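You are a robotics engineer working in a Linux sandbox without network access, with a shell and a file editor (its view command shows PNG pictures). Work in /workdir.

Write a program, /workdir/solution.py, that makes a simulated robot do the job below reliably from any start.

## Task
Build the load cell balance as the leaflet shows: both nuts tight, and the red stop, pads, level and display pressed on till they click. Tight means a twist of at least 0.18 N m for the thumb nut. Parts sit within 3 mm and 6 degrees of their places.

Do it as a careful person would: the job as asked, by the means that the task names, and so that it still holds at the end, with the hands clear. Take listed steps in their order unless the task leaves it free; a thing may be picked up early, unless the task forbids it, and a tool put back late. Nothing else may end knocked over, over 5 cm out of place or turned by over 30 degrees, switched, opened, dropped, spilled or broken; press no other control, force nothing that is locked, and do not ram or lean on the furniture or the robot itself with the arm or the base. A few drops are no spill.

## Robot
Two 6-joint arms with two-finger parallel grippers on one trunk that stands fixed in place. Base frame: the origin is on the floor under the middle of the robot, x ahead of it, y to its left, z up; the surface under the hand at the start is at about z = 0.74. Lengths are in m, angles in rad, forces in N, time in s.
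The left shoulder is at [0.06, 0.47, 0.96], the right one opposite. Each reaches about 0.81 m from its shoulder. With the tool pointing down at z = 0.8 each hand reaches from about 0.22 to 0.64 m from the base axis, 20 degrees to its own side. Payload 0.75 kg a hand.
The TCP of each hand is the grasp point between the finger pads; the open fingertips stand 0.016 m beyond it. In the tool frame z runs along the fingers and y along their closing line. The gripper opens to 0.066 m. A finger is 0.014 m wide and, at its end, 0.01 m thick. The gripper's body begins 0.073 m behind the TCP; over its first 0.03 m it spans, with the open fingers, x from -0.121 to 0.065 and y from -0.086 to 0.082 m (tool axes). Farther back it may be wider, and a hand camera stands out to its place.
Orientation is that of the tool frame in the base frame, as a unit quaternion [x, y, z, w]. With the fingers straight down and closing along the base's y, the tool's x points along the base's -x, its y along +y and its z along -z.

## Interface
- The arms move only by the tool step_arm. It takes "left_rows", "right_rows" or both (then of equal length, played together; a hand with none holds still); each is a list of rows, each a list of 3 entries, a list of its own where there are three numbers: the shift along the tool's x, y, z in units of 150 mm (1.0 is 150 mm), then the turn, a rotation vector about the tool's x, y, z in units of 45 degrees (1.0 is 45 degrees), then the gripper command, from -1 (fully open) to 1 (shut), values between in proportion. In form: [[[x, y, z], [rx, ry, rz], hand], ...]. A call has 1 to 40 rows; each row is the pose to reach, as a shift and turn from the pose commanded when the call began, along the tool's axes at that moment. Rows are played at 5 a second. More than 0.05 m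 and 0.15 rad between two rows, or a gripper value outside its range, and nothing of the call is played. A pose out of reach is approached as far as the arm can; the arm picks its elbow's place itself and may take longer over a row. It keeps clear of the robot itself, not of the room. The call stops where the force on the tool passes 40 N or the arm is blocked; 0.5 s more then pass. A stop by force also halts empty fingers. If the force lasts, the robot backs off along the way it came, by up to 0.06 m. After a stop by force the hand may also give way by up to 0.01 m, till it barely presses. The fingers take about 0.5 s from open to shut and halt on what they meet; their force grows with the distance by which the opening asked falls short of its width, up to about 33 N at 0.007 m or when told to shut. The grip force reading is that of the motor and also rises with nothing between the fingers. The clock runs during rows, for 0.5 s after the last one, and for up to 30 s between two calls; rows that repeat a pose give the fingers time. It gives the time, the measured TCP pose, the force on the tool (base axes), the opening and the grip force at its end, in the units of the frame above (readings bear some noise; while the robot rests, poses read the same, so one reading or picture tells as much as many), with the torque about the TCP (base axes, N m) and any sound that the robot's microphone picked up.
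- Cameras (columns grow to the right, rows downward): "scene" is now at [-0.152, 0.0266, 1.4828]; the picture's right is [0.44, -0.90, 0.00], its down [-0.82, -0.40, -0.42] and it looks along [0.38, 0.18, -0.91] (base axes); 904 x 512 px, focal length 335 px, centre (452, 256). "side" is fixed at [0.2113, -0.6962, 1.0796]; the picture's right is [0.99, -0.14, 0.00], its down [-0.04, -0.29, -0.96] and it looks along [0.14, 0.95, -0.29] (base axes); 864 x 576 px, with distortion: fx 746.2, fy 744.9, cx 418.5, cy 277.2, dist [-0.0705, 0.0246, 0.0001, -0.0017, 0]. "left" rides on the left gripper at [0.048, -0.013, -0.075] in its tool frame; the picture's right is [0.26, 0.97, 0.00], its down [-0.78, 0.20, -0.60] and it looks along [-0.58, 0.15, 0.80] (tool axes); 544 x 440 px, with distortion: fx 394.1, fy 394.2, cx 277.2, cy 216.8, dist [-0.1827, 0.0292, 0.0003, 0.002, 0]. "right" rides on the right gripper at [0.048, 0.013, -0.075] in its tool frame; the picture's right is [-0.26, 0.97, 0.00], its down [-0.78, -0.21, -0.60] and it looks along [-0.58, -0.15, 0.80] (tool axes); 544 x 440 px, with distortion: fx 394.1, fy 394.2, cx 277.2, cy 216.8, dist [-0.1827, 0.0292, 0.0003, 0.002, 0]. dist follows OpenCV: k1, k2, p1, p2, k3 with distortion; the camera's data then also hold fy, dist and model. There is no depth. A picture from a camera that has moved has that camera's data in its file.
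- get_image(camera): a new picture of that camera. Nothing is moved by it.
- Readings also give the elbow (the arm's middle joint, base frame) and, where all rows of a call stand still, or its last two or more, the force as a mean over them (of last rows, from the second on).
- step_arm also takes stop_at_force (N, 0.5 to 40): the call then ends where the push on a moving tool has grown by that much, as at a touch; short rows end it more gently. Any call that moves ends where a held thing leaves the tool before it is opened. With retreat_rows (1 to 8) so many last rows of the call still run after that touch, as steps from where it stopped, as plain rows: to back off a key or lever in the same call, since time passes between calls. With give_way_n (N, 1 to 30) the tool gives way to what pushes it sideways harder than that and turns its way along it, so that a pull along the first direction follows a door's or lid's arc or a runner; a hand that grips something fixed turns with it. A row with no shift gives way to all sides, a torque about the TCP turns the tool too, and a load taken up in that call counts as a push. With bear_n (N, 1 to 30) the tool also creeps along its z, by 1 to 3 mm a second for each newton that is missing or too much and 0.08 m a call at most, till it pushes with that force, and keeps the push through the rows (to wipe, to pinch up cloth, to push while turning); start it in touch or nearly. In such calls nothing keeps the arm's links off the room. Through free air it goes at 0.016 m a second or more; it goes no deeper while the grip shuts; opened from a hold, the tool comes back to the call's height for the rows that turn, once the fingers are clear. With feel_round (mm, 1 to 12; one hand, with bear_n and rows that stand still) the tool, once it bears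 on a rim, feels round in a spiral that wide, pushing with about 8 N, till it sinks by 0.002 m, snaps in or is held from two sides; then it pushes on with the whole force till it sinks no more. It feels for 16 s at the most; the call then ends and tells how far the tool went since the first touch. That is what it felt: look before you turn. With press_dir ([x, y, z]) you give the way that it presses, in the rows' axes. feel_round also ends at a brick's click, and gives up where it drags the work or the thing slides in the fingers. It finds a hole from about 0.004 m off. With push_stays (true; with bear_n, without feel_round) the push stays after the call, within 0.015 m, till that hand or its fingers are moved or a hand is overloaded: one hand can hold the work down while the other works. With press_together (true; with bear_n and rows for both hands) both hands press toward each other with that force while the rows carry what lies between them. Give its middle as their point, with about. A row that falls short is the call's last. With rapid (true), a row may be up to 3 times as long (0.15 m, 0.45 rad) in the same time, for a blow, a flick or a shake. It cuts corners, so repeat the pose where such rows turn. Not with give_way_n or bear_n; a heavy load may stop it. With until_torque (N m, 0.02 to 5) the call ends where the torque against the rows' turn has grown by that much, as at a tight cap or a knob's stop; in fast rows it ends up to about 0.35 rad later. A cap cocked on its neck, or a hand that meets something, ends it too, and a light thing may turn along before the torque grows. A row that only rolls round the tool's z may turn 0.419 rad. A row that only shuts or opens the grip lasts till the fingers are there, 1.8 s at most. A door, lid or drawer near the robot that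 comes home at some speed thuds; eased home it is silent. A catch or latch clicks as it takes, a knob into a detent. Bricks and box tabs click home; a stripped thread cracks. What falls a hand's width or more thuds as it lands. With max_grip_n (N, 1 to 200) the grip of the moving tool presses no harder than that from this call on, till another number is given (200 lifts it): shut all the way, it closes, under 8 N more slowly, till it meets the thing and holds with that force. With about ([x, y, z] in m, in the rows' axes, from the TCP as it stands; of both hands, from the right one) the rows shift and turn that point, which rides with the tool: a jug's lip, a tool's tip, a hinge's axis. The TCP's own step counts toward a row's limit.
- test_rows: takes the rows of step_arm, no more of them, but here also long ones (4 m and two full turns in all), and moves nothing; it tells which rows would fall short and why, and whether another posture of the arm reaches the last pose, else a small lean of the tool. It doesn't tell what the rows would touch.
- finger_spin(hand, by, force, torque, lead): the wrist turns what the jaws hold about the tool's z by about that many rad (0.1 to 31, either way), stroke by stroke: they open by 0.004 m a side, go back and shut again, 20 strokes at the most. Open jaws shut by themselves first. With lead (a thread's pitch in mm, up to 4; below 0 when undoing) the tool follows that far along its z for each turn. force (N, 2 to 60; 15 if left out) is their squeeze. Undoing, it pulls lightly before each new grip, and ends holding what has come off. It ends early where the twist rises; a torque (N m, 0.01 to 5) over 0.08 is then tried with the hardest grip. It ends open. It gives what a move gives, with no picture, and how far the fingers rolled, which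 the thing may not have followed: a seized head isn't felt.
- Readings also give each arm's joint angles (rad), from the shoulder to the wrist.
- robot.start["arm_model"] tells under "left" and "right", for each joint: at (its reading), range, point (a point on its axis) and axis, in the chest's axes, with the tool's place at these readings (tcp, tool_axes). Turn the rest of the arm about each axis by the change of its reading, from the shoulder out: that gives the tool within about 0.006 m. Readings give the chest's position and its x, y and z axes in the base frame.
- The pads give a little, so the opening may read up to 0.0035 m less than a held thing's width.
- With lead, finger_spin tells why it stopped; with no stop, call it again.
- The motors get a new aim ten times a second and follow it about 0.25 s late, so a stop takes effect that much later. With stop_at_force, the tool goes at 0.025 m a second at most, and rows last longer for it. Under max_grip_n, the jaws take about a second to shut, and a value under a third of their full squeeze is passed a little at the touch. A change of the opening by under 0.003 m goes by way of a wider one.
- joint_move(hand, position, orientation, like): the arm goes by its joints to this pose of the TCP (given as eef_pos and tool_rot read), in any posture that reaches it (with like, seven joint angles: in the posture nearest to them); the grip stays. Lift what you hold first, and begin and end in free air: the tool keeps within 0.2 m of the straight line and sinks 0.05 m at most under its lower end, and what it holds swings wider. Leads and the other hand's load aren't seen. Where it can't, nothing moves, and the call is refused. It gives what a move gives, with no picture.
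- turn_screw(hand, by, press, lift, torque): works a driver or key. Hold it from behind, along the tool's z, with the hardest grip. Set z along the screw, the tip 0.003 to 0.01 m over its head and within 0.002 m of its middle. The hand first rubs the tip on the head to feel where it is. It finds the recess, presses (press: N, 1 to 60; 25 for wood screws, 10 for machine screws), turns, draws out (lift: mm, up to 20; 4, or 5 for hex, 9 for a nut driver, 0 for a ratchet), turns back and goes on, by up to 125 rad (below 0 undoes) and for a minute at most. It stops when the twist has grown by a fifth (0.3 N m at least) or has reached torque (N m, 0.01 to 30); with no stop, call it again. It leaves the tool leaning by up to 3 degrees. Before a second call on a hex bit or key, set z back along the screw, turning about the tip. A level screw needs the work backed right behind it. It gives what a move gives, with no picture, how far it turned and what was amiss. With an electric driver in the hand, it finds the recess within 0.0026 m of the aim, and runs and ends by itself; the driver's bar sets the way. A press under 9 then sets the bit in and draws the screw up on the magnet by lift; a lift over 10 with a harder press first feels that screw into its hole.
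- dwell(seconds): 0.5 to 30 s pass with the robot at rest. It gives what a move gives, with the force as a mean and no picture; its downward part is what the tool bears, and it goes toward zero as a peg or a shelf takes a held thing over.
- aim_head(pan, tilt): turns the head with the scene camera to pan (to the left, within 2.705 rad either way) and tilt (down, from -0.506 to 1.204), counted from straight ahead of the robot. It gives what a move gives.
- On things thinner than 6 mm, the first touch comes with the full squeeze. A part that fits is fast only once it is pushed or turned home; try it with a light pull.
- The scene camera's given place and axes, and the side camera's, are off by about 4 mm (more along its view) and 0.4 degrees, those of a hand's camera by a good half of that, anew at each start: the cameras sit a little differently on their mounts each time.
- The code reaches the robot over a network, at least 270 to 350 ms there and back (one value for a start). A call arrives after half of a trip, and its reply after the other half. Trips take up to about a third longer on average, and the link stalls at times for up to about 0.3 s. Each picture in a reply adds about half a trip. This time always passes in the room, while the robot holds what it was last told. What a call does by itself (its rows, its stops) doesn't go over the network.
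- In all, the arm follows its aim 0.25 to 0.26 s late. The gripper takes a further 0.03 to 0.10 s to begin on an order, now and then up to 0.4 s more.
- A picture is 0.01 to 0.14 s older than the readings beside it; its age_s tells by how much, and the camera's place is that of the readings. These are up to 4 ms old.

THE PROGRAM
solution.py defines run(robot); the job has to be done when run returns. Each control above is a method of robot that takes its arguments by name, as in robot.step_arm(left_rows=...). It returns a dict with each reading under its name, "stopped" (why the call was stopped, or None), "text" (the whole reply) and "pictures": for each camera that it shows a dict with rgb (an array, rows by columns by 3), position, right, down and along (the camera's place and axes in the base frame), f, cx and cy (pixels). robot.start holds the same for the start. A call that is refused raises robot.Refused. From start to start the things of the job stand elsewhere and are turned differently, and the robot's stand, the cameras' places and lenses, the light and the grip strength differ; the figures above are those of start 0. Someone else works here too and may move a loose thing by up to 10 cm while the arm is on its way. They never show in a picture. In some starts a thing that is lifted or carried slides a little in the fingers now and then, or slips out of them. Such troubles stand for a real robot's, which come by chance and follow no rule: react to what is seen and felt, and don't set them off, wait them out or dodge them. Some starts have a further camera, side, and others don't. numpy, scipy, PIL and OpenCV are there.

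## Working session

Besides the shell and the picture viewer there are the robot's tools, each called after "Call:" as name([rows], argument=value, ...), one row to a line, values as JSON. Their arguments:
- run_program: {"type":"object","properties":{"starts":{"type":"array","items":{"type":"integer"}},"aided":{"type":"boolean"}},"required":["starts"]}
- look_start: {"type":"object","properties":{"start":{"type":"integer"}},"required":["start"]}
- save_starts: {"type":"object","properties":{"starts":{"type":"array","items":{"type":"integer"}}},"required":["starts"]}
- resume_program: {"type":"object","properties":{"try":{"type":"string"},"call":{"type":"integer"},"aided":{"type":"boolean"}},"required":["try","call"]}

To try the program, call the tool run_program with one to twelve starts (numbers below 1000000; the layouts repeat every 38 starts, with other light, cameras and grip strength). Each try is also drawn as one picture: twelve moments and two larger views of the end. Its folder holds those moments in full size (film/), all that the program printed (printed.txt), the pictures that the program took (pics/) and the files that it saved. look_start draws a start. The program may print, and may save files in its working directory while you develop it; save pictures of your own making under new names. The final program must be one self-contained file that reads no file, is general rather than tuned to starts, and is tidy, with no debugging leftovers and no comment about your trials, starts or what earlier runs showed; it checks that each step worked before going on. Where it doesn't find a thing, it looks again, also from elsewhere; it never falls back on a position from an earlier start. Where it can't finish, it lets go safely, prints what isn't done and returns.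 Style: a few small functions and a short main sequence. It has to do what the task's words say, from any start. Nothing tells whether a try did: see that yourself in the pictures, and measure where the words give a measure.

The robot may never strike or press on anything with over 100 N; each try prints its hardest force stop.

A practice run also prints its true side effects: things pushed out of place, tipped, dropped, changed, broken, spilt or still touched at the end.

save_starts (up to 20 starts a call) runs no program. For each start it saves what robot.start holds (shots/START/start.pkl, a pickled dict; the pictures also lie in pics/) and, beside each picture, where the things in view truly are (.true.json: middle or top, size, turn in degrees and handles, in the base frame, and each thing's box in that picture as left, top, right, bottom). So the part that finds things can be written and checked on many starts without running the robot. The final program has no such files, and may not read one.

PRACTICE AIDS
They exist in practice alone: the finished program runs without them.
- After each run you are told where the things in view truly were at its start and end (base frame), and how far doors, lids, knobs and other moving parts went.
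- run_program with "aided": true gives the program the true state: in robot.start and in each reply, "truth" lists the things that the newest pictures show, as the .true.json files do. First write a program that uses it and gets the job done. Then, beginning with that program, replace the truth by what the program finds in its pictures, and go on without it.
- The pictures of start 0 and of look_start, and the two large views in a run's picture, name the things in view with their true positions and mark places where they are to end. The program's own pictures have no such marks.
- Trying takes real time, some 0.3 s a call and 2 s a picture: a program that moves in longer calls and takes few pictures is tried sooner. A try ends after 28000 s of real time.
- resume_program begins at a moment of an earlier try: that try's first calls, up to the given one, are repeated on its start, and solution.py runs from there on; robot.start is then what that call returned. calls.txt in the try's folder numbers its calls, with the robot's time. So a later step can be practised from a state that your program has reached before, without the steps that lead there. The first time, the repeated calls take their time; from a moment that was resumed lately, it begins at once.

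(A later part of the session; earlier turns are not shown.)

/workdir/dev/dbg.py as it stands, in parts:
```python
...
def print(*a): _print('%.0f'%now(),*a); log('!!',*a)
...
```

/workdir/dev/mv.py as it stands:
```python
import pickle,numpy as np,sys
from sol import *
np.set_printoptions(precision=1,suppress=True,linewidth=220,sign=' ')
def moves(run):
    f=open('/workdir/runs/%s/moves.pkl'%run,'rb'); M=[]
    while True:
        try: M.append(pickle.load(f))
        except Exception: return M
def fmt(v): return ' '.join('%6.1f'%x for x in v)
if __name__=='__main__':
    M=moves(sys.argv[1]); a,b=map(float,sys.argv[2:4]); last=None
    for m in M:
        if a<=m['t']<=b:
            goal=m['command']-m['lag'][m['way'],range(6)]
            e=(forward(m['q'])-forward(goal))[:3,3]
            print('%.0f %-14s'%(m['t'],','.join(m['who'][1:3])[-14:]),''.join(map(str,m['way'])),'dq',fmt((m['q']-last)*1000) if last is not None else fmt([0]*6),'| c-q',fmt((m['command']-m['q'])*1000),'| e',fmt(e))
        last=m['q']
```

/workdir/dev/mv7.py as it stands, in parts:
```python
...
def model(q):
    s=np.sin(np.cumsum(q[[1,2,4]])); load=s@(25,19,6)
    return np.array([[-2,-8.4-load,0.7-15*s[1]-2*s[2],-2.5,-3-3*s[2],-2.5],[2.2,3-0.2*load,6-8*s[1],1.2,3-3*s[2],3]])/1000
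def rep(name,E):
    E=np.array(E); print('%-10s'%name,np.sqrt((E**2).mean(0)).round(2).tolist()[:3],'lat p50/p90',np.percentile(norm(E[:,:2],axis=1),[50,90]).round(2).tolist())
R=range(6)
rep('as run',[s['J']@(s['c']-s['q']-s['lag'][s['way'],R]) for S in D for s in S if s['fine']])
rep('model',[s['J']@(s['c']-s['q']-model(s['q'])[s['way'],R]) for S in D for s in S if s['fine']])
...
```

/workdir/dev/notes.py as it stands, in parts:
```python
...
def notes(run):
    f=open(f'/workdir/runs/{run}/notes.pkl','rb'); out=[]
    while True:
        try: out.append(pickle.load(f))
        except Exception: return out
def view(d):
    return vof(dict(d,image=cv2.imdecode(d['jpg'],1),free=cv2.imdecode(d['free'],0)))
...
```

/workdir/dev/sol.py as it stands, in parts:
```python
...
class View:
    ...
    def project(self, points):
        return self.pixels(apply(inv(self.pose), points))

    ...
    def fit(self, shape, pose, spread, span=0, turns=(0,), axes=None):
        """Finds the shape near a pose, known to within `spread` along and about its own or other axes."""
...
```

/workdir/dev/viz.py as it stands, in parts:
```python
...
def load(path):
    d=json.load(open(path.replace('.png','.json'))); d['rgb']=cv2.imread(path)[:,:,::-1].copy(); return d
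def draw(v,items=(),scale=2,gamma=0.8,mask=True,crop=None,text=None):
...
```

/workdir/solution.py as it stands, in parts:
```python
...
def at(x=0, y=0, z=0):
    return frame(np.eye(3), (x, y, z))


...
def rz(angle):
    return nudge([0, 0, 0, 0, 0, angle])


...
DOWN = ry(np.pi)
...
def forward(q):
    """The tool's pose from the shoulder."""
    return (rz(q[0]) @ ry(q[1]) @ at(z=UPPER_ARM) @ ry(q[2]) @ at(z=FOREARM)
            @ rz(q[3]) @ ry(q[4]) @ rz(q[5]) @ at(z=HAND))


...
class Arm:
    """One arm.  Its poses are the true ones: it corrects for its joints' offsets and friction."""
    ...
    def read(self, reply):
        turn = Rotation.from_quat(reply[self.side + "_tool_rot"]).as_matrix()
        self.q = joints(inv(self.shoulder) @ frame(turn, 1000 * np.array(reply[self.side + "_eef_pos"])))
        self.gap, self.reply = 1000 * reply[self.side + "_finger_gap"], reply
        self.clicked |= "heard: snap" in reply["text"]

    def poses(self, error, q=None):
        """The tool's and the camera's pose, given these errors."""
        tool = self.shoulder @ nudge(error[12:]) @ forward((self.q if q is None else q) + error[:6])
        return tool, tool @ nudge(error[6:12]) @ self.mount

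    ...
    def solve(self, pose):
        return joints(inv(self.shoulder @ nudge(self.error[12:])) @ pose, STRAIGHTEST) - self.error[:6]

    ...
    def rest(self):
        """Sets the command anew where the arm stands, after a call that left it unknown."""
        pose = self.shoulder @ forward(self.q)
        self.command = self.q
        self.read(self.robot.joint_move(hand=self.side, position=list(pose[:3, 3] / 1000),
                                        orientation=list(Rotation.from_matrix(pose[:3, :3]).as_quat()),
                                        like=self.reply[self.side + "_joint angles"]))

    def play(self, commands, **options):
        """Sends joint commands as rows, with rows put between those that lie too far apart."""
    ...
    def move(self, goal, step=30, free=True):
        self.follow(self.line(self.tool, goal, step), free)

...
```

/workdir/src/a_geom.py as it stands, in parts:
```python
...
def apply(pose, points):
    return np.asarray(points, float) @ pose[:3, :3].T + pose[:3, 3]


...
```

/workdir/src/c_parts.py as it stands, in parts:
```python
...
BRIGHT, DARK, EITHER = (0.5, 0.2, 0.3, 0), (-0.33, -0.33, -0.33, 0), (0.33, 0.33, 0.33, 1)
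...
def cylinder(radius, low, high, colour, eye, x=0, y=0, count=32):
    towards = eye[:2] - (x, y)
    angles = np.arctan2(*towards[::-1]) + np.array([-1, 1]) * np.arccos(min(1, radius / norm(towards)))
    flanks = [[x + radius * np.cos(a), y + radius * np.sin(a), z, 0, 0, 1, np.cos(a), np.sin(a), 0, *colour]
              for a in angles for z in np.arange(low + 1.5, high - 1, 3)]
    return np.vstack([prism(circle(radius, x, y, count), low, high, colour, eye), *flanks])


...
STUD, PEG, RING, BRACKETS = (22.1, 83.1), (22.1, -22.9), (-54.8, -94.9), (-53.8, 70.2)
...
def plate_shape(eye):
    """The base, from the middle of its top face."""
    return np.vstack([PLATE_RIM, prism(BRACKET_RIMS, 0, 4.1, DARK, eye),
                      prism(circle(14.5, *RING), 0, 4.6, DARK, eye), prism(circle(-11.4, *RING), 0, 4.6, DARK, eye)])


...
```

View /tmp/n.png

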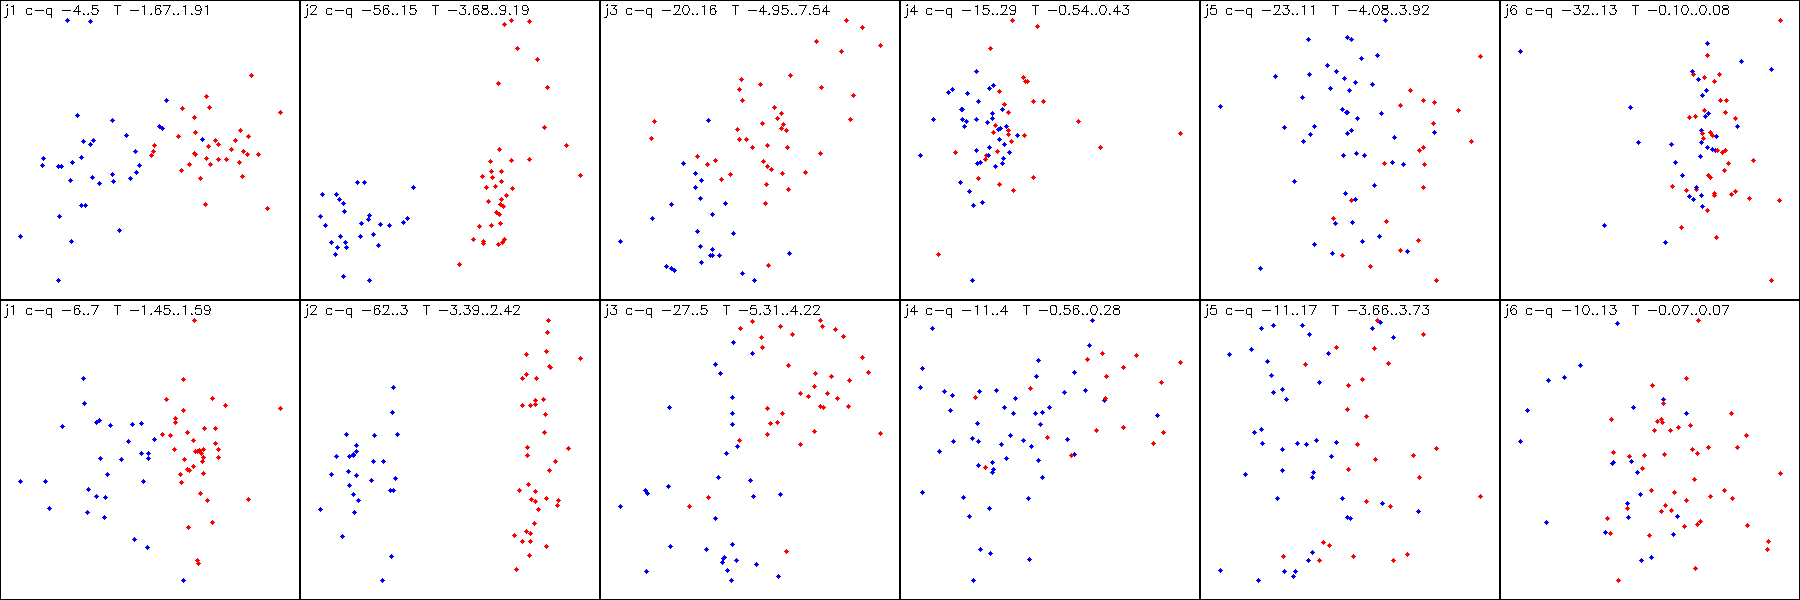

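```bash
cd /workdir; cat src/[a-e]_*.py > solution.py; cat >> solution.py <<'E'
import pickle
def fine(arm,goal,centre,gain):
    J=np.array([(arm.poses(arm.error,arm.q+s)[0]-arm.tool)[:3,3]*1e4 for s in np.eye(6)[[0,1,4]]/1e4]).T
    dq=np.zeros(6); dq[[0,1,4]]=np.linalg.solve(J,(goal-arm.tool)[:3,3]); mov=dq!=0
    arm.way=way=np.where(mov,dq>0,arm.way); q=arm.q
    lead=np.where(mov,arm.lag[way,range(6)],arm.lag.mean(0) if centre else arm.command-q)
    arm.play([q+lead+s*dq for s in (0,0.5,0.9,1,1)])
    arm.lag[way,range(6)]+=mov*gain*np.clip(q+dq-arm.q,-0.015,0.015)
def run(robot):
    arm=Arm(robot,'left'); arm.rest(); L=[]
    home=at(*arm.shoulder[:2,3],830)@rz(-0.7)@at(560)@DOWN
    arm.move(home); play=arm.play
    def dither(cs,amp=0.012):
        cs=[c.copy() for c in cs]; cs+=[cs[-1].copy()]; cs[-2][5]+=amp
        return cs
    same=lambda cs:cs
    for name,(f,mv) in dict(A=(same,lambda g:arm.move(g,6)),B=(dither,lambda g:arm.move(g,6)),E=(dither,lambda g:fine(arm,g,0,0.4)),F=(dither,lambda g:fine(arm,g,1,0.4)),G=(same,lambda g:fine(arm,g,1,0.4))).items():
        arm.play=lambda cs,f=f: play(f(list(cs)))
        rng=np.random.default_rng(0)
        for i in range(6):
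            top=at(*rng.normal(0,10,2),0)@home; arm.move(at(z=30)@top,10); arm.move(top,10)
            for k in range(1,6):
                goal=at(*rng.normal(0,0.5,2),-2*k)@top
                mv(goal); L.append(dict(name=name,q=arm.q,command=arm.command,way=arm.way,goal=arm.solve(goal),k=k))
    pickle.dump(L,open('L.pkl','wb'))
E
cat > dev/mv5.py <<'E'
from mv import *
def err(q,g):
    d=inv(rz(q[0])); A,B=d@forward(q),d@forward(g)
    return np.r_[(A-B)[:3,3],1000*Rotation.from_matrix(A[:3,:3]@B[:3,:3].T).as_rotvec()]
for run in sys.argv[1:]:
  LL=pickle.load(open('/workdir/runs/%s/L.pkl'%run,'rb')); print(run)
  for name in sorted({m['name'] for m in LL}):
    F=[m for m in LL if m['name']==name][5:]
    E=np.array([err(m['q'],m['goal']) for m in F]); print(' ',name,'rms',np.sqrt((E**2).mean(0)).round(2).tolist(),'max',abs(E).max(0)[:3],'mean',E.mean(0)[:3])
E
```

```text
(no output)
```

Call:
run_program(starts=[48,64,0], aided=true)

```text
start 48: the program ran to its end; ended at 451 s after 212 calls; force stops 0; side effects: none; picture: runs/023_start48/film.png
truly, at the start (base frame, m): blue spacer middle [0.498, 0.142, 0.746], turned -89.0 degrees; bar load cell middle [0.287, 0.21, 0.765], turned -106.0 degrees; blue spacer middle [0.429, 0.184, 0.746], turned 174.0 degrees; pan carrier middle [0.292, -0.321, 0.748], turned 25.0 degrees; round pan middle [0.455, -0.34, 0.753], turned 81.0 degrees; overload stop middle [0.557, -0.004, 0.746], turned 142.0 degrees; thumb nut middle [0.612, 0.282, 0.747], turned 98.0 degrees; thumb nut middle [0.576, 0.14, 0.747], turned -61.0 degrees; bubble level middle [0.418, 0.124, 0.748], turned 62.0 degrees; display module middle [0.559, -0.126, 0.751], turned -105.0 degrees; pan pad middle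 [0.546, 0.23, 0.749], turned -44.0 degrees; pan pad middle [0.379, 0.245, 0.749], turned 102.0 degrees; pan pad middle [0.563, 0.326, 0.749], turned 133.0 degrees; pan pad middle [0.486, -0.041, 0.749], turned 61.0 degrees; white load cell carton middle [0.485, 0.378, 0.748], turned -94.0 degrees; red weight tin middle [0.395, 0.385, 0.748], turned -102.0 degrees
truly, at the end (base frame, m): blue spacer middle [0.498, 0.142, 0.746], turned -89.0 degrees; bar load cell middle [0.287, 0.21, 0.765], turned -106.0 degrees; blue spacer middle [0.429, 0.184, 0.746], turned 174.0 degrees; pan carrier middle [0.292, -0.321, 0.748], turned 25.0 degrees; round pan middle [0.455, -0.34, 0.753], turned 81.0 degrees; overload stop middle [0.557, -0.004, 0.746], turned 142.0 degrees; thumb nut middle [0.612, 0.282, 0.747], turned 98.0 degrees; thumb nut middle [0.576, 0.14, 0.747], turned -61.0 degrees; bubble level middle [0.418, 0.124, 0.748], turned 62.0 degrees; display module middle [0.559, -0.126, 0.751], turned -105.0 degrees; pan pad middle [0.546, 0.23, 0.749], turned -44.0 degrees; pan pad middle [0.379, 0.245, 0.749], turned 102.0 degrees; pan pad middle [0.563, 0.326, 0.749], turned 133.0 degrees; pan pad middle [0.486, -0.041, 0.749], turned 61.0 degrees; balance base middle [0.365, -0.07, 0.768], turned -90.0 degrees; glue stick middle [0.685, 0.24, 0.788], turned -90.0 degrees

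start 64: the program ran to its end; ended at 465 s after 212 calls; force stops 0; side effects: none; picture: runs/023_start64/film.png
truly, at the start (base frame, m): blue spacer middle [0.583, 0.195, 0.746], turned -151.0 degrees; bar load cell middle [0.457, 0.202, 0.765], turned -10.0 degrees; blue spacer middle [0.648, 0.354, 0.746], turned 142.0 degrees; pan carrier middle [0.401, -0.29, 0.748], turned 43.0 degrees; round pan middle [0.568, -0.293, 0.753], turned -95.0 degrees; overload stop middle [0.492, 0.368, 0.746], turned 21.0 degrees; thumb nut middle [0.651, 0.267, 0.747], turned -149.0 degrees; thumb nut middle [0.667, -0.125, 0.747], turned 174.0 degrees; bubble level middle [0.39, 0.264, 0.748], turned -113.0 degrees; display module middle [0.553, -0.157, 0.751], turned -18.0 degrees; pan pad middle [0.672, 0.172, 0.749], turned -59.0 degrees; pan pad middle [0.537, 0.304, 0.749], turned -36.0 degrees; pan pad middle [0.58, 0.131, 0.749], turned -88.0 degrees; pan pad middle [0.349, -0.065, 0.749], turned -103.0 degrees; balance base middle [0.465, 0.03, 0.768], turned -90.0 degrees; green tipped slug middle [0.405, -0.41, 0.76], turned 0.0 degrees
truly, at the end (base frame, m): blue spacer middle [0.583, 0.195, 0.746], turned -151.0 degrees; bar load cell middle [0.457, 0.202, 0.765], turned -10.0 degrees; blue spacer middle [0.648, 0.354, 0.746], turned 142.0 degrees; pan carrier middle [0.401, -0.29, 0.748], turned 43.0 degrees; round pan middle [0.568, -0.293, 0.753], turned -95.0 degrees; overload stop middle [0.492, 0.368, 0.746], turned 21.0 degrees; thumb nut middle [0.651, 0.267, 0.747], turned -149.0 degrees; thumb nut middle [0.667, -0.125, 0.747], turned 174.0 degrees; bubble level middle [0.39, 0.264, 0.748], turned -113.0 degrees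; display module middle [0.553, -0.157, 0.751], turned -18.0 degrees; pan pad middle [0.672, 0.172, 0.749], turned -59.0 degrees; pan pad middle [0.537, 0.304, 0.749], turned -36.0 degrees; pan pad middle [0.58, 0.131, 0.749], turned -88.0 degrees; pan pad middle [0.349, -0.065, 0.749], turned -103.0 degrees; balance base middle [0.465, 0.03, 0.768], turned -90.0 degrees; balance leaflet middle [0.82, 0.024, 0.873], turned -92.0 degrees

start 0: the program ran to its end; ended at 466 s after 212 calls; force stops 0; side effects: none; picture: runs/023_start0/film.png
truly, at the start (base frame, m): blue spacer middle [0.371, 0.468, 0.746], turned -43.0 degrees; bar load cell middle [0.371, 0.355, 0.765], turned 5.0 degrees; blue spacer middle [0.506, 0.344, 0.746], turned -120.0 degrees; pan carrier middle [0.309, -0.108, 0.748], turned 179.0 degrees; round pan middle [0.525, -0.159, 0.753], turned -180.0 degrees; overload stop middle [0.266, 0.397, 0.746], turned -37.0 degrees; thumb nut middle [0.4, 0.29, 0.747], turned -66.0 degrees; thumb nut middle [0.503, 0.285, 0.747], turned 69.0 degrees; bubble level middle [0.547, 0.193, 0.748], turned -132.0 degrees; display module middle [0.497, 0.113, 0.751], turned 96.0 degrees; pan pad middle [0.253, 0.162, 0.749], turned -105.0 degrees; pan pad middle [0.33, 0.404, 0.749], turned 79.0 degrees; pan pad middle [0.481, -0.068, 0.749], turned -135.0 degrees; pan pad middle [0.52, -0.034, 0.749], turned 103.0 degrees; balance base middle [0.365, 0.13, 0.768], turned -90.0 degrees; yellow tipped slug middle [0.35, -0.31, 0.76], turned 0.0 degrees
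truly, at the end (base frame, m): blue spacer middle [0.371, 0.468, 0.746], turned -43.0 degrees; bar load cell middle [0.371, 0.355, 0.765], turned 5.0 degrees; blue spacer middle [0.506, 0.344, 0.746], turned -120.0 degrees; pan carrier middle [0.309, -0.108, 0.748], turned 179.0 degrees; round pan middle [0.525, -0.159, 0.753], turned -180.0 degrees; overload stop middle [0.266, 0.397, 0.746], turned -37.0 degrees; thumb nut middle [0.4, 0.29, 0.747], turned -66.0 degrees; thumb nut middle [0.503, 0.285, 0.747], turned 69.0 degrees; bubble level middle [0.547, 0.193, 0.748], turned -132.0 degrees; display module middle [0.497, 0.113, 0.751], turned 96.0 degrees; pan pad middle [0.253, 0.162, 0.749], turned -105.0 degrees; pan pad middle [0.33, 0.404, 0.749], turned 79.0 degrees; pan pad middle [0.481, -0.068, 0.749], turned -135.0 degrees; pan pad middle [0.52, -0.034, 0.749], turned 103.0 degrees; balance base middle [0.365, 0.13, 0.768], turned -90.0 degrees; balance leaflet middle [0.731, 0.156, 0.873], turned -89.0 degrees
```

```bash
cd /workdir; dev/py dev/mv5.py 023_start0 023_start48 023_start64
```

```text
023_start0
  A rms [0.92, 0.41, 1.62, 2.17, 4.17, 2.81] max [ 3.1  0.8  3.1] mean [-0.   0.1 -0.3]
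  B rms [1.21, 0.34, 1.45, 1.72, 4.64, 2.78] max [ 3.9  0.9  3.6] mean [ 0.3 -0.   0.4]
  E rms [0.87, 0.75, 1.29, 1.73, 4.67, 2.66] max [ 2.3  2.   2.8] mean [-0.1  0.2 -0.2]
  F rms [0.71, 0.38, 0.99, 4.24, 5.82, 6.92] max [ 1.5  0.8  2.4] mean [-0.  -0.1  0. ]
  G rms [1.14, 0.35, 1.41, 3.59, 7.84, 2.85] max [ 2.7  0.8  2.8] mean [-0.2  0.  -0.1]
023_start48
  A rms [1.4, 0.72, 2.47, 1.53, 5.04, 2.62] max [ 3.1  2.1  6.1] mean [-0.1  0.1 -0.2]
  B rms [0.68, 0.68, 1.22, 2.22, 2.94, 2.41] max [ 1.5  1.3  2.7] mean [-0.1 -0.  -0.4]
  E rms [0.99, 0.66, 1.37, 1.47, 7.12, 3.61] max [ 3.   1.6  4.3] mean [-0.2  0.3 -0.3]
  F rms [1.01, 0.72, 1.51, 3.13, 7.34, 3.42] max [ 2.8  2.3  3.9] mean [ 0.1  0.2  0.4]
  G rms [1.37, 0.58, 2.2, 4.53, 6.73, 7.56] max [ 2.8  1.3  4.8] mean [-0.8 -0.  -0.9]
023_start64
  A rms [1.22, 0.68, 1.77, 2.03, 4.68, 2.61] max [ 3.   2.3  4.7] mean [ 0.2  0.3  0.1]
  B rms [0.92, 0.51, 1.66, 1.92, 4.92, 2.93] max [ 2.1  1.3  3.5] mean [-0.1  0.1 -0.2]
  E rms [1.12, 0.71, 1.24, 2.02, 9.17, 2.76] max [ 2.5  1.3  2.8] mean [-0.2  0.  -0.4]
  F rms [0.78, 0.52, 1.1, 2.49, 7.42, 5.18] max [ 1.8  1.   2.3] mean [ 0.2 -0.   0. ]
  G rms [1.1, 0.59, 1.41, 1.76, 7.8, 5.73] max [ 2.3  1.6  3. ] mean [ 0.1 -0.1  0.1]
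```

```bash
cd /workdir; dev/py - <<'E'
from mv import *
def err(q,g):
    d=inv(rz(q[0])); A,B=d@forward(q),d@forward(g)
    return (A-B)[:3,3]
LL=pickle.load(open('/workdir/runs/023_start48/L.pkl','rb'))
for name in 'AF':
    F=[m for m in LL if m['name']==name][5:25]; last=F[0]['q']
    for m in F:
        print(name,m['k'],''.join(map(str,m['way'])),'dq',fmt(np.clip((m['q']-last)*1000,-99,99)),'| c-q',fmt((m['command']-m['q'])*1000),'| e',fmt(err(m['q'],m['goal']))); last=m['q']
E
```

```text
A 1 111001 dq    0.0    0.0    0.0    0.0    0.0    0.0 | c-q    2.6   -9.5   -2.8   -1.2   -5.3   -0.3 | e   -1.6   -0.4   -3.2
A 2 100001 dq   -0.5   -0.0  -13.3    2.0    3.3   -1.1 | c-q    4.2  -51.7    1.8   -3.5  -14.3    1.8 | e    1.5   -0.6    2.6
A 3 111001 dq    3.1    1.0    6.9   -3.5  -15.7    6.1 | c-q    3.5   -8.5    6.0   -1.1   -7.8   -1.7 | e    2.6   -0.5    2.1
A 4 111100 dq    0.0    0.2   21.4    4.4  -15.7   -5.9 | c-q    3.6   -7.3   -5.6   -2.3    3.0    0.8 | e   -0.4    0.4   -2.1
A 5 010011 dq   -0.4    7.9  -11.6   -6.7   14.1    0.0 | c-q   -1.7  -11.5   -2.5    1.6   -3.6    2.2 | e   -0.9   -0.5   -1.1
A 1 111000 dq   41.6   86.6  -99.0    3.7   94.2   42.3 | c-q    1.5  -11.3   -8.5   -0.8    1.9    0.3 | e   -2.0    0.4   -4.4
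A 2 110011 dq    0.1    0.6   -0.5   -0.0   -0.1   -1.8 | c-q    2.1  -10.8  -14.3   -1.1    4.1    6.0 | e   -1.7   -0.1   -2.6
A 3 010011 dq    0.2    3.4  -13.5   -0.6    5.6    6.7 | c-q   -1.5  -11.9   -5.0   -0.7   -2.9    0.5 | e    0.5    0.3    1.4
A 4 111000 dq    1.2   -0.3   12.9    0.7  -14.5   -0.8 | c-q    1.1   -9.0   -8.9   -1.4    3.5   -1.8 | e   -0.2    0.6   -0.2
A 5 010010 dq   -0.1    0.6   -0.4    0.0   -0.2   -0.1 | c-q   -1.8   -5.1  -11.8   -1.7    1.9   -2.0 | e   -0.3    0.4    1.6
A 1 111001 dq  -23.2  -53.8   82.6   -0.2  -22.5  -21.2 | c-q    5.3   -7.5    3.1   -2.0   -7.5    2.8 | e   -0.8   -1.5   -0.2
A 2 101000 dq    2.1   -6.7   18.4   -1.7  -18.7   -8.2 | c-q    3.1  -48.1   -6.3   -0.5    0.4    5.2 | e   -0.6    0.0    0.2
A 3 110111 dq    2.8    7.5   -9.9   -0.0    2.4    9.1 | c-q    1.2   -1.5  -18.1    1.3    4.0    2.1 | e   -0.5    1.0    0.9
A 4 010110 dq   -3.7   10.3   -7.1    3.2    0.0   -4.6 | c-q   -0.5   -5.5  -14.0   -1.4    2.5    3.5 | e    0.1    0.3   -0.8
A 5 101001 dq    4.5   -5.7   12.8   -2.7   -5.9    7.8 | c-q    0.5  -46.4  -10.3   -0.5   -1.4   -0.5 | e   -1.3    1.0    0.7
A 1 001000 dq   42.6   49.4  -99.0    1.4   64.0   42.3 | c-q   -0.5  -54.9    3.3   -1.9   -8.8   -0.2 | e   -0.4    0.1   -2.9
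A 2 101001 dq    0.7   -3.4    5.8   -1.3   -5.0    1.0 | c-q    3.0  -56.7    7.3   -0.9  -11.7   -0.3 | e    0.2   -0.4   -0.7
A 3 001100 dq   -0.8   -5.4   18.7   -0.0  -13.3   -0.8 | c-q   -0.2  -53.5   -2.0    0.1   -5.1   -0.3 | e   -1.1   -0.3   -1.1
A 4 110111 dq   -0.4    5.6  -23.2    1.3   13.8   -0.7 | c-q    4.7   -8.6   -6.4   -0.9   -6.1    1.4 | e    1.1   -1.0    4.5
A 5 111001 dq    0.7    1.5   26.2   -2.6  -26.5    1.4 | c-q    2.9   -7.3  -10.0    0.7    3.0   -1.2 | e   -0.8   -0.0   -2.0
F 1 101100 dq    0.0    0.0    0.0    0.0    0.0    0.0 | c-q    3.6  -48.4    1.3    0.8  -11.2   -2.2 | e    1.1   -0.7    3.9
F 2 111100 dq   -0.7   10.3   -1.4    5.1   -4.8   -2.4 | c-q    5.6   -5.4   -7.5   -4.6   -2.0   -0.1 | e    1.0   -0.5    0.7
F 3 111110 dq    5.7    4.3   -0.9   -1.2    4.7    1.7 | c-q    0.7   -5.1   -8.0    1.7   -3.4   -4.2 | e   -0.1    1.5    0.6
F 4 011100 dq   -2.5    4.4    1.5    0.0   -5.8    3.8 | c-q   -1.4   -5.1  -10.4    0.5   -0.2   -6.3 | e    0.3    0.2   -0.2
F 5 011100 dq    0.2    3.3    0.0   -2.7   -2.2    2.9 | c-q   -2.7   -5.3   -8.9    3.2   -1.4   -5.4 | e    0.2    0.4   -0.0
F 1 011001 dq   40.1   87.8  -99.0   -0.4   99.0   38.6 | c-q   -0.9   -4.2  -17.3   -1.2    3.4    2.4 | e    0.2   -0.4   -0.3
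F 2 111011 dq    5.5    6.4   -5.9    0.5   10.2    0.9 | c-q    0.5  -10.1   -2.2   -1.0   -8.0   -2.5 | e   -0.9    2.3   -0.2
F 3 011001 dq   -3.3    2.4    0.8   -0.0   -3.2   -0.7 | c-q   -2.8   -7.3   -8.9   -0.5   -5.8   -0.8 | e   -0.7    0.8    0.2
F 4 011001 dq   -1.9    3.2    1.3   -0.0   -4.5   -0.0 | c-q   -0.4   -7.1   -9.4   -0.5   -6.1   -1.5 | e   -0.7   -0.9    0.0
F 5 111001 dq    2.3    2.7   -2.5    0.0   -0.2    0.4 | c-q    2.2   -6.7   -5.6   -0.6  -11.5   -2.0 | e   -0.5    0.4    1.2
F 1 111100 dq  -19.1  -68.6   99.0   -0.9  -52.1  -23.4 | c-q    2.8   -5.0   -8.5   -2.3   -5.8   -0.3 | e    0.7    0.6    1.1
F 2 011110 dq   -3.9    0.1    7.5    3.9   -6.1   -3.1 | c-q   -0.3   -1.0  -15.1   -2.5    8.9    1.3 | e    0.6   -0.1    0.9
F 3 111100 dq    1.5    4.7    0.0   -0.5   -9.2   -0.3 | c-q    2.4   -3.7   -7.7    1.8   -5.2   -1.6 | e    0.6    0.0    0.3
F 4 011110 dq   -3.1    1.9    6.1    1.7   -1.0    2.7 | c-q    0.4   -1.8  -13.8   -0.3    4.2   -4.5 | e   -1.2   -0.6   -0.5
F 5 111100 dq    5.3    2.9    0.3   -2.5   -8.4    7.8 | c-q    0.6   -3.4   -7.9    3.8   -4.7   -9.7 | e    0.3    0.6   -0.2
F 1 001000 dq   44.8   35.4  -99.0   -3.0   61.1   42.0 | c-q   -0.3  -49.8   -2.1   -0.1   -2.6   -4.1 | e    2.8    0.0    3.3
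F 2 111010 dq    2.0   13.0   -2.2    1.6   17.1    1.6 | c-q    1.5   -7.7  -11.9   -0.6    1.4   -3.0 | e   -1.0    0.8   -1.4
F 3 011000 dq   -1.0    3.0   -4.9   -1.3   -0.7    1.1 | c-q   -1.8   -7.4   -9.2    2.3   -4.6   -2.6 | e    0.4    0.5    0.3
F 4 111000 dq    1.1    2.2   -2.1    0.7   -1.9    5.4 | c-q    1.2   -4.3  -11.9    0.3   -4.4   -6.9 | e    0.5    0.6    1.7
F 5 011000 dq   -2.1    3.8    1.1   -0.7   -9.4    1.8 | c-q   -1.8   -2.8  -15.2    1.7    5.1   -3.2 | e    1.8    0.3    1.2
```

```bash
cd /workdir; python3 - <<'E'
s=open('solution.py').read()
a=s.index("    same=lambda cs:cs"); b=s.index("        rng=np.random.default_rng(0)")
s=s[:a]+'''    def jm(cs):
        pose=arm.shoulder@forward(cs[-1]); arm.command=cs[-1]
        arm.read(robot.joint_move(hand='left',position=list(pose[:3,3]/1000),orientation=list(Rotation.from_matrix(pose[:3,:3]).as_quat()),like=arm.reply['left_joint angles']))
    def slow(cs):
        out=[]
        for a,b in zip([arm.command,*cs],cs): out+=list(np.linspace(a,b,int(abs(b-a).max()/0.008)+2)[1:])
        out=[c.copy() for c in out+out[-1:]*3]
        for c in out[-2::-2]: c[5]+=0.018
        play(out)
    for name,(f,mv) in dict(H=(jm,lambda g:arm.move(g,6)),I=(jm,lambda g:fine(arm,g,1,0.3)),J=(slow,lambda g:arm.move(g,6)),K=(slow,lambda g:fine(arm,g,1,0.3))).items():
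        arm.play=f
'''+s[b:].replace("k=k))","k=k,t=arm.reply['time']))")
open('solution.py','w').write(s)
E
```

```text
(no output)
```

Call:
run_program(starts=[48,0], aided=true)

```text
start 48: the program ran to its end; ended at 394 s after 170 calls; force stops 0; side effects: none; picture: runs/024_start48/film.png
truly, at the start (base frame, m): blue spacer middle [0.498, 0.142, 0.746], turned -89.0 degrees; bar load cell middle [0.287, 0.21, 0.765], turned -106.0 degrees; blue spacer middle [0.429, 0.184, 0.746], turned 174.0 degrees; pan carrier middle [0.292, -0.321, 0.748], turned 25.0 degrees; round pan middle [0.455, -0.34, 0.753], turned 81.0 degrees; overload stop middle [0.557, -0.004, 0.746], turned 142.0 degrees; thumb nut middle [0.612, 0.282, 0.747], turned 98.0 degrees; thumb nut middle [0.576, 0.14, 0.747], turned -61.0 degrees; bubble level middle [0.418, 0.124, 0.748], turned 62.0 degrees; display module middle [0.559, -0.126, 0.751], turned -105.0 degrees; pan pad middle [0.546, 0.23, 0.749], turned -44.0 degrees; pan pad middle [0.379, 0.245, 0.749], turned 102.0 degrees; pan pad middle [0.563, 0.326, 0.749], turned 133.0 degrees; pan pad middle [0.486, -0.041, 0.749], turned 61.0 degrees; white load cell carton middle [0.485, 0.378, 0.748], turned -94.0 degrees; red weight tin middle [0.395, 0.385, 0.748], turned -102.0 degrees
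truly, at the end (base frame, m): blue spacer middle [0.498, 0.142, 0.746], turned -89.0 degrees; bar load cell middle [0.287, 0.21, 0.765], turned -106.0 degrees; blue spacer middle [0.429, 0.184, 0.746], turned 174.0 degrees; pan carrier middle [0.292, -0.321, 0.748], turned 25.0 degrees; round pan middle [0.455, -0.34, 0.753], turned 81.0 degrees; overload stop middle [0.557, -0.004, 0.746], turned 142.0 degrees; thumb nut middle [0.612, 0.282, 0.747], turned 98.0 degrees; thumb nut middle [0.576, 0.14, 0.747], turned -61.0 degrees; bubble level middle [0.418, 0.124, 0.748], turned 62.0 degrees; display module middle [0.559, -0.126, 0.751], turned -105.0 degrees; pan pad middle [0.546, 0.23, 0.749], turned -44.0 degrees; pan pad middle [0.379, 0.245, 0.749], turned 102.0 degrees; pan pad middle [0.563, 0.326, 0.749], turned 133.0 degrees; pan pad middle [0.486, -0.041, 0.749], turned 61.0 degrees; balance base middle [0.365, -0.07, 0.768], turned -90.0 degrees; glue stick middle [0.685, 0.24, 0.788], turned -90.0 degrees

start 0: the program ran to its end; ended at 402 s after 170 calls; force stops 0; side effects: none; picture: runs/024_start0/film.png
truly, at the start (base frame, m): blue spacer middle [0.371, 0.468, 0.746], turned -43.0 degrees; bar load cell middle [0.371, 0.355, 0.765], turned 5.0 degrees; blue spacer middle [0.506, 0.344, 0.746], turned -120.0 degrees; pan carrier middle [0.309, -0.108, 0.748], turned 179.0 degrees; round pan middle [0.525, -0.159, 0.753], turned -180.0 degrees; overload stop middle [0.266, 0.397, 0.746], turned -37.0 degrees; thumb nut middle [0.4, 0.29, 0.747], turned -66.0 degrees; thumb nut middle [0.503, 0.285, 0.747], turned 69.0 degrees; bubble level middle [0.547, 0.193, 0.748], turned -132.0 degrees; display module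 middle [0.497, 0.113, 0.751], turned 96.0 degrees; pan pad middle [0.253, 0.162, 0.749], turned -105.0 degrees; pan pad middle [0.33, 0.404, 0.749], turned 79.0 degrees; pan pad middle [0.481, -0.068, 0.749], turned -135.0 degrees; pan pad middle [0.52, -0.034, 0.749], turned 103.0 degrees; balance base middle [0.365, 0.13, 0.768], turned -90.0 degrees; yellow tipped slug middle [0.35, -0.31, 0.76], turned 0.0 degrees
truly, at the end (base frame, m): blue spacer middle [0.371, 0.468, 0.746], turned -43.0 degrees; bar load cell middle [0.371, 0.355, 0.765], turned 5.0 degrees; blue spacer middle [0.506, 0.344, 0.746], turned -120.0 degrees; pan carrier middle [0.309, -0.108, 0.748], turned 179.0 degrees; round pan middle [0.525, -0.159, 0.753], turned -180.0 degrees; overload stop middle [0.266, 0.397, 0.746], turned -37.0 degrees; thumb nut middle [0.4, 0.29, 0.747], turned -66.0 degrees; thumb nut middle [0.503, 0.285, 0.747], turned 69.0 degrees; bubble level middle [0.547, 0.193, 0.748], turned -132.0 degrees; display module middle [0.497, 0.113, 0.751], turned 96.0 degrees; pan pad middle [0.253, 0.162, 0.749], turned -105.0 degrees; pan pad middle [0.33, 0.404, 0.749], turned 79.0 degrees; pan pad middle [0.481, -0.068, 0.749], turned -135.0 degrees; pan pad middle [0.52, -0.034, 0.749], turned 103.0 degrees; balance base middle [0.365, 0.13, 0.768], turned -90.0 degrees; balance leaflet middle [0.731, 0.156, 0.873], turned -89.0 degrees
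```

```bash
cd /workdir; dev/py dev/mv5.py 024_start0 024_start48;  dev/py - <<'E'
from mv import *
def err(q,g):
    d=inv(rz(q[0])); A,B=d@forward(q),d@forward(g)
    return (A-B)[:3,3]
LL=pickle.load(open('/workdir/runs/024_start48/L.pkl','rb'))
for name in 'HI':
    F=[m for m in LL if m['name']==name][10:20]; last=F[0]['q']
    for m in F:
        print(name,m['t'],''.join(map(str,m['way'])),'dq',fmt(np.clip((m['q']-last)*1000,-99,99)),'| c-q',fmt((m['command']-m['q'])*1000),'| e',fmt(err(m['q'],m['goal']))); last=m['q']
E
```

```text
024_start0
  H rms [0.76, 0.43, 1.64, 1.34, 3.94, 3.01] max [ 1.5  1.3  3.8] mean [-0.1  0.1 -0.3]
  I rms [0.72, 0.55, 1.23, 2.23, 4.47, 5.45] max [ 1.5  1.3  2.9] mean [-0.1  0.1 -0.5]
  J rms [0.66, 0.55, 1.22, 1.95, 3.54, 2.64] max [ 1.5  1.1  2.8] mean [ 0.1  0.   0.1]
  K rms [0.74, 0.5, 1.12, 2.84, 5.64, 6.43] max [ 1.9  1.3  2.3] mean [-0.3 -0.1 -0.2]
024_start48
  H rms [1.12, 0.53, 1.55, 1.65, 5.08, 2.53] max [ 2.5  1.1  3.1] mean [-0.1  0.  -0.4]
  I rms [1.06, 0.47, 1.02, 2.4, 8.11, 2.46] max [ 2.2  0.9  1.9] mean [ 0.  -0.  -0.3]
  J rms [1.12, 0.64, 2.21, 1.72, 3.65, 2.52] max [ 2.3  1.6  4.7] mean [ 0.1 -0.1  0.1]
  K rms [0.59, 0.58, 1.59, 3.56, 4.14, 6.19] max [ 1.   1.   2.9] mean [-0.2 -0.1 -0.4]
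H 22.4 011100 dq    0.0    0.0    0.0    0.0    0.0    0.0 | c-q   -2.4   -8.5   -5.0    2.5    1.2   -1.1 | e   -0.6    0.3   -2.9
H 23.5 100101 dq   -0.7   -0.6  -12.5    1.5    3.0   -1.1 | c-q    2.3  -53.2   -7.0    1.3   -5.3    2.3 | e    2.5   -0.4    3.1
H 24.5 111001 dq    0.4   -0.0   11.0   -0.7   -9.1    0.6 | c-q    1.7   -5.7    0.5   -1.1   -2.4    2.4 | e    1.4    0.1    1.9
H 25.5 111001 dq    0.4    5.4    4.6   -0.8   -1.8    0.6 | c-q    2.2   -7.6   -0.2   -0.4   -4.0    3.6 | e   -0.3   -0.4   -0.5
H 26.5 111101 dq    0.2    1.8    1.3   -0.0   -3.1    0.3 | c-q    2.2   -6.4   -1.0    2.4   -5.0    4.4 | e   -0.5   -0.3    0.1
H 29.7 111000 dq  -20.4  -60.1   91.8    0.2  -38.1  -16.0 | c-q    3.0   -6.2   -1.3   -0.6   -1.0   -1.4 | e    0.5   -0.6   -0.8
H 30.7 111110 dq    0.4    1.5   12.0    1.5   -0.2   -0.0 | c-q    1.9   -8.4   -7.7    0.5    9.4   -3.1 | e   -2.3    0.5   -3.1
H 31.8 110010 dq    0.4    7.6  -19.9   -0.5    7.9   -5.8 | c-q    2.3   -8.6  -10.5   -1.3    2.0    2.7 | e   -0.5    0.1    0.4
H 32.8 011001 dq   -0.3    2.3    0.0    0.3   -8.7    4.1 | c-q   -2.0   -9.4    3.1   -1.8   -6.4    0.5 | e    1.0    0.7    1.1
H 33.8 111001 dq    2.0   -0.2   10.7   -2.7   -9.4    2.8 | c-q    1.5   -8.4    0.9    0.6   -4.8   -0.5 | e    0.1    0.0    0.1
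I 66.3 001101 dq    0.0    0.0    0.0    0.0    0.0    0.0 | c-q   -3.4  -52.2  -13.1    1.5   -4.0   -0.1 | e   -0.8    0.6   -0.6
I 67.4 011101 dq   -0.6    3.7   -5.8   -0.5   -8.7   -0.5 | c-q   -1.9   -4.2   -5.1    0.7    1.0   -1.2 | e    2.2   -0.4    1.0
I 68.4 111111 dq   -0.1    8.2    1.0   -1.7   13.6    0.3 | c-q    1.7   -6.2  -11.9    1.9    2.8   -1.9 | e   -1.8   -0.4   -1.9
I 69.4 111101 dq    1.1   10.0  -12.7   -1.2    0.1    1.4 | c-q    2.2  -14.1    1.7    1.4  -11.5   -3.0 | e    0.1   -0.6   -1.9
I 70.4 111101 dq    0.2    1.8   -0.7   -0.0   -1.1   -2.3 | c-q    2.7   -8.7  -10.3    0.2   -4.1    0.7 | e    0.1   -0.5   -0.7
I 73.7 111101 dq  -23.4  -67.2   99.0    9.2  -42.1  -21.3 | c-q    3.4   -5.4  -13.5    0.7   -0.6   -0.9 | e    0.2   -0.8   -0.5
I 74.6 111111 dq    2.2    2.8   -0.5   -1.0    5.9    2.5 | c-q    0.5   -7.2   -6.5    1.7    1.4   -4.0 | e   -0.5    0.9    0.1
I 75.7 011101 dq   -0.3    5.9   -0.4    0.0   -5.6   -0.3 | c-q   -2.8   -9.3   -6.7    0.7  -11.9   -1.2 | e   -1.3    0.2   -1.1
I 76.6 011101 dq   -0.9    5.0   -3.4    0.7   -3.5   -1.1 | c-q   -3.4  -11.2   -3.7    0.0  -11.8   -0.5 | e   -0.3    0.6   -0.9
I 77.7 111101 dq    1.3    2.4   -4.4   -1.2   -0.6    3.5 | c-q    1.8   -9.3   -2.7    2.0   -9.8   -5.1 | e    1.1   -0.2    1.0
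```

```bash
cd /workdir; cat > dev/mv9.py <<'E'
exec(open('/workdir/dev/mv7.py').read().split("rep('as run'")[0])
L0=np.array([[-2.3,-45,-13,-2.5,-3.5,-2.5],[2.3,-6,-1,1.2,3.5,3]])/1000
def ev(g,grav=0):
    E=[]
    for S in D:
        L=L0.copy()
        for s in S:
            M=np.zeros((2,6)); M[:,1]=grav*(model(s['q'])[:,1]-L0[:,1])
            e=s['c']-s['q']-(L+M)[s['way'],R]
            if s['fine']: E.append(s['J']@e)
            L[s['way'],R]+=g*np.clip(e,-0.015,0.015)
    return E
for g in ([.4,.7,.7,.7,.7,.7],[.1,.7,.3,.1,.3,.1],[.1,.7,.1,.1,.1,.1],[.1,.5,.2,.1,.2,.1],[.1,.7,.5,.1,.5,.1],[.1,.5,.4,.1,.2,.1],[.1,.5,.4,.1,.4,.1],[.05,.9,.4,.1,.4,.1]):
    for grav in (0,1): rep('%s %d'%(g,grav),ev(np.array(g),grav))
E
dev/py dev/mv9.py
```

```text
[0.4, 0.7, 0.7, 0.7, 0.7, 0.7] 0 [1.29, 0.92, 2.17] lat p50/p90 [1.09, 2.31]
[0.4, 0.7, 0.7, 0.7, 0.7, 0.7] 1 [1.26, 0.92, 1.94] lat p50/p90 [1.04, 2.25]
[0.1, 0.7, 0.3, 0.1, 0.3, 0.1] 0 [1.18, 0.67, 2.16] lat p50/p90 [1.0, 2.17]
[0.1, 0.7, 0.3, 0.1, 0.3, 0.1] 1 [1.15, 0.67, 1.96] lat p50/p90 [0.95, 2.15]
[0.1, 0.7, 0.1, 0.1, 0.1, 0.1] 0 [1.2, 0.67, 2.22] lat p50/p90 [0.98, 2.2]
[0.1, 0.7, 0.1, 0.1, 0.1, 0.1] 1 [1.17, 0.67, 2.05] lat p50/p90 [0.96, 2.13]
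[0.1, 0.5, 0.2, 0.1, 0.2, 0.1] 0 [1.17, 0.67, 2.13] lat p50/p90 [0.98, 2.15]
[0.1, 0.5, 0.2, 0.1, 0.2, 0.1] 1 [1.15, 0.67, 2.04] lat p50/p90 [0.95, 2.12]
[0.1, 0.7, 0.5, 0.1, 0.5, 0.1] 0 [1.22, 0.67, 2.16] lat p50/p90 [1.01, 2.17]
[0.1, 0.7, 0.5, 0.1, 0.5, 0.1] 1 [1.19, 0.67, 1.93] lat p50/p90 [0.97, 2.12]
[0.1, 0.5, 0.4, 0.1, 0.2, 0.1] 0 [1.18, 0.67, 2.12] lat p50/p90 [1.02, 2.15]
[0.1, 0.5, 0.4, 0.1, 0.2, 0.1] 1 [1.14, 0.67, 1.98] lat p50/p90 [0.97, 2.02]
[0.1, 0.5, 0.4, 0.1, 0.4, 0.1] 0 [1.19, 0.67, 2.11] lat p50/p90 [1.02, 2.14]
[0.1, 0.5, 0.4, 0.1, 0.4, 0.1] 1 [1.17, 0.67, 1.99] lat p50/p90 [0.96, 2.1]
[0.05, 0.9, 0.4, 0.1, 0.4, 0.1] 0 [1.21, 0.67, 2.28] lat p50/p90 [1.0, 2.16]
[0.05, 0.9, 0.4, 0.1, 0.4, 0.1] 1 [1.17, 0.67, 1.97] lat p50/p90 [0.97, 2.14]
```

```bash
cd /workdir; cat > dev/peg_off.py <<'E'
from notes import *
import glob,os
np.set_printoptions(precision=1,suppress=True,linewidth=200)
def with_peg(eye): return np.vstack([plate_shape(eye),cylinder(3,0.3,5.5,EITHER,eye,*PEG,24)])
ims=[]
for d in sorted(glob.glob('/workdir/runs/019*')):
    N=notes(os.path.basename(d)); k=0
    for i,n in enumerate(N[:-1]):
        if n['tag'].startswith('held') and N[i+1]['tag'].startswith('plate') and n['kind']=='red stop':
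            k+=1
            if k!=2: continue
            p=N[i+1]; v=view(p); base=[t for t in n['truth'] if 'base' in t['name']]; T=[t for t in n['truth'] if 'overload' in t['name']]
            if not base or not T: continue
            c=apply(p['pose']@inv(n['pose'])@n['fit'],(0,0,6)); bt=at(*np.array(base[0]['centre'][:2])*1000,754)@rz(np.radians(base[0]['yaw']+90)); out=[]
            for sh in plate_shape,with_peg:
                f=v.fit(sh,p['prior'],[3,3,1.5,.005,.005,.02]); out+=[apply(inv(f.pose),c)-apply(inv(bt),np.array(T[0]['centre'])*1000),f.hits,round(f.share,2)]
            print(os.path.basename(d),*out)
            ims.append(draw(v,[(with_peg,f.pose)],scale=3,crop=(v.project(apply(f.pose,(*PEG,3))),100)))
while len(ims)%6: ims.append(ims[0]*0)
cv2.imwrite('/tmp/n.png',np.vstack([np.hstack(ims[i:i+6]) for i in range(0,len(ims),6)]))
E
dev/py dev/peg_off.py
```

```text
019_start0 [ 0.  -0.2 -0.4] 18 1.0 [ 0.  -0.2 -0.4] 18 1.0
019_start1 [ 0.8 -0.3 -1.7] 16 1.0 [ 1.2 -0.2 -2.1] 25 0.89
019_start27 [ 0.8 -0.  -0.7] 17 1.0 [ 0.8 -0.4 -0.7] 20 1.0
019_start3 [ 0.1 -0.4 -0.1] 25 0.96 [ 0.5 -0.4 -0.1] 36 0.9
019_start30 [ 0.2  0.3 -0.5] 21 1.0 [ 1.1 -1.  -1.1] 41 0.85
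019_start46 [ 0.3 -0.3 -0.7] 15 1.0 [ 0.3 -0.3 -0.7] 15 1.0
019_start48 [-1.3  1.5  1. ] 37 0.86 [-1.5  1.8  1.1] 52 0.75
019_start51 [-0.1 -0.1 -0.7] 16 1.0 [ 1.  -0.6 -1.3] 28 0.93
019_start52 [ 0.3 -0.6 -1.6] 22 1.0 [ 0.3 -0.3 -1.6] 27 1.0
019_start59 [-1.6  2.5  0.5] 26 1.0 [-0.2  0.9 -0.2] 40 0.8
019_start60 [-0.8  0.1  0.5] 16 1.0 [ 0.1 -0.2  0. ] 29 0.97
019_start64 [ 0.5 -0.6 -0.9] 18 1.0 [ 1.1 -0.7 -1.2] 29 0.94
```

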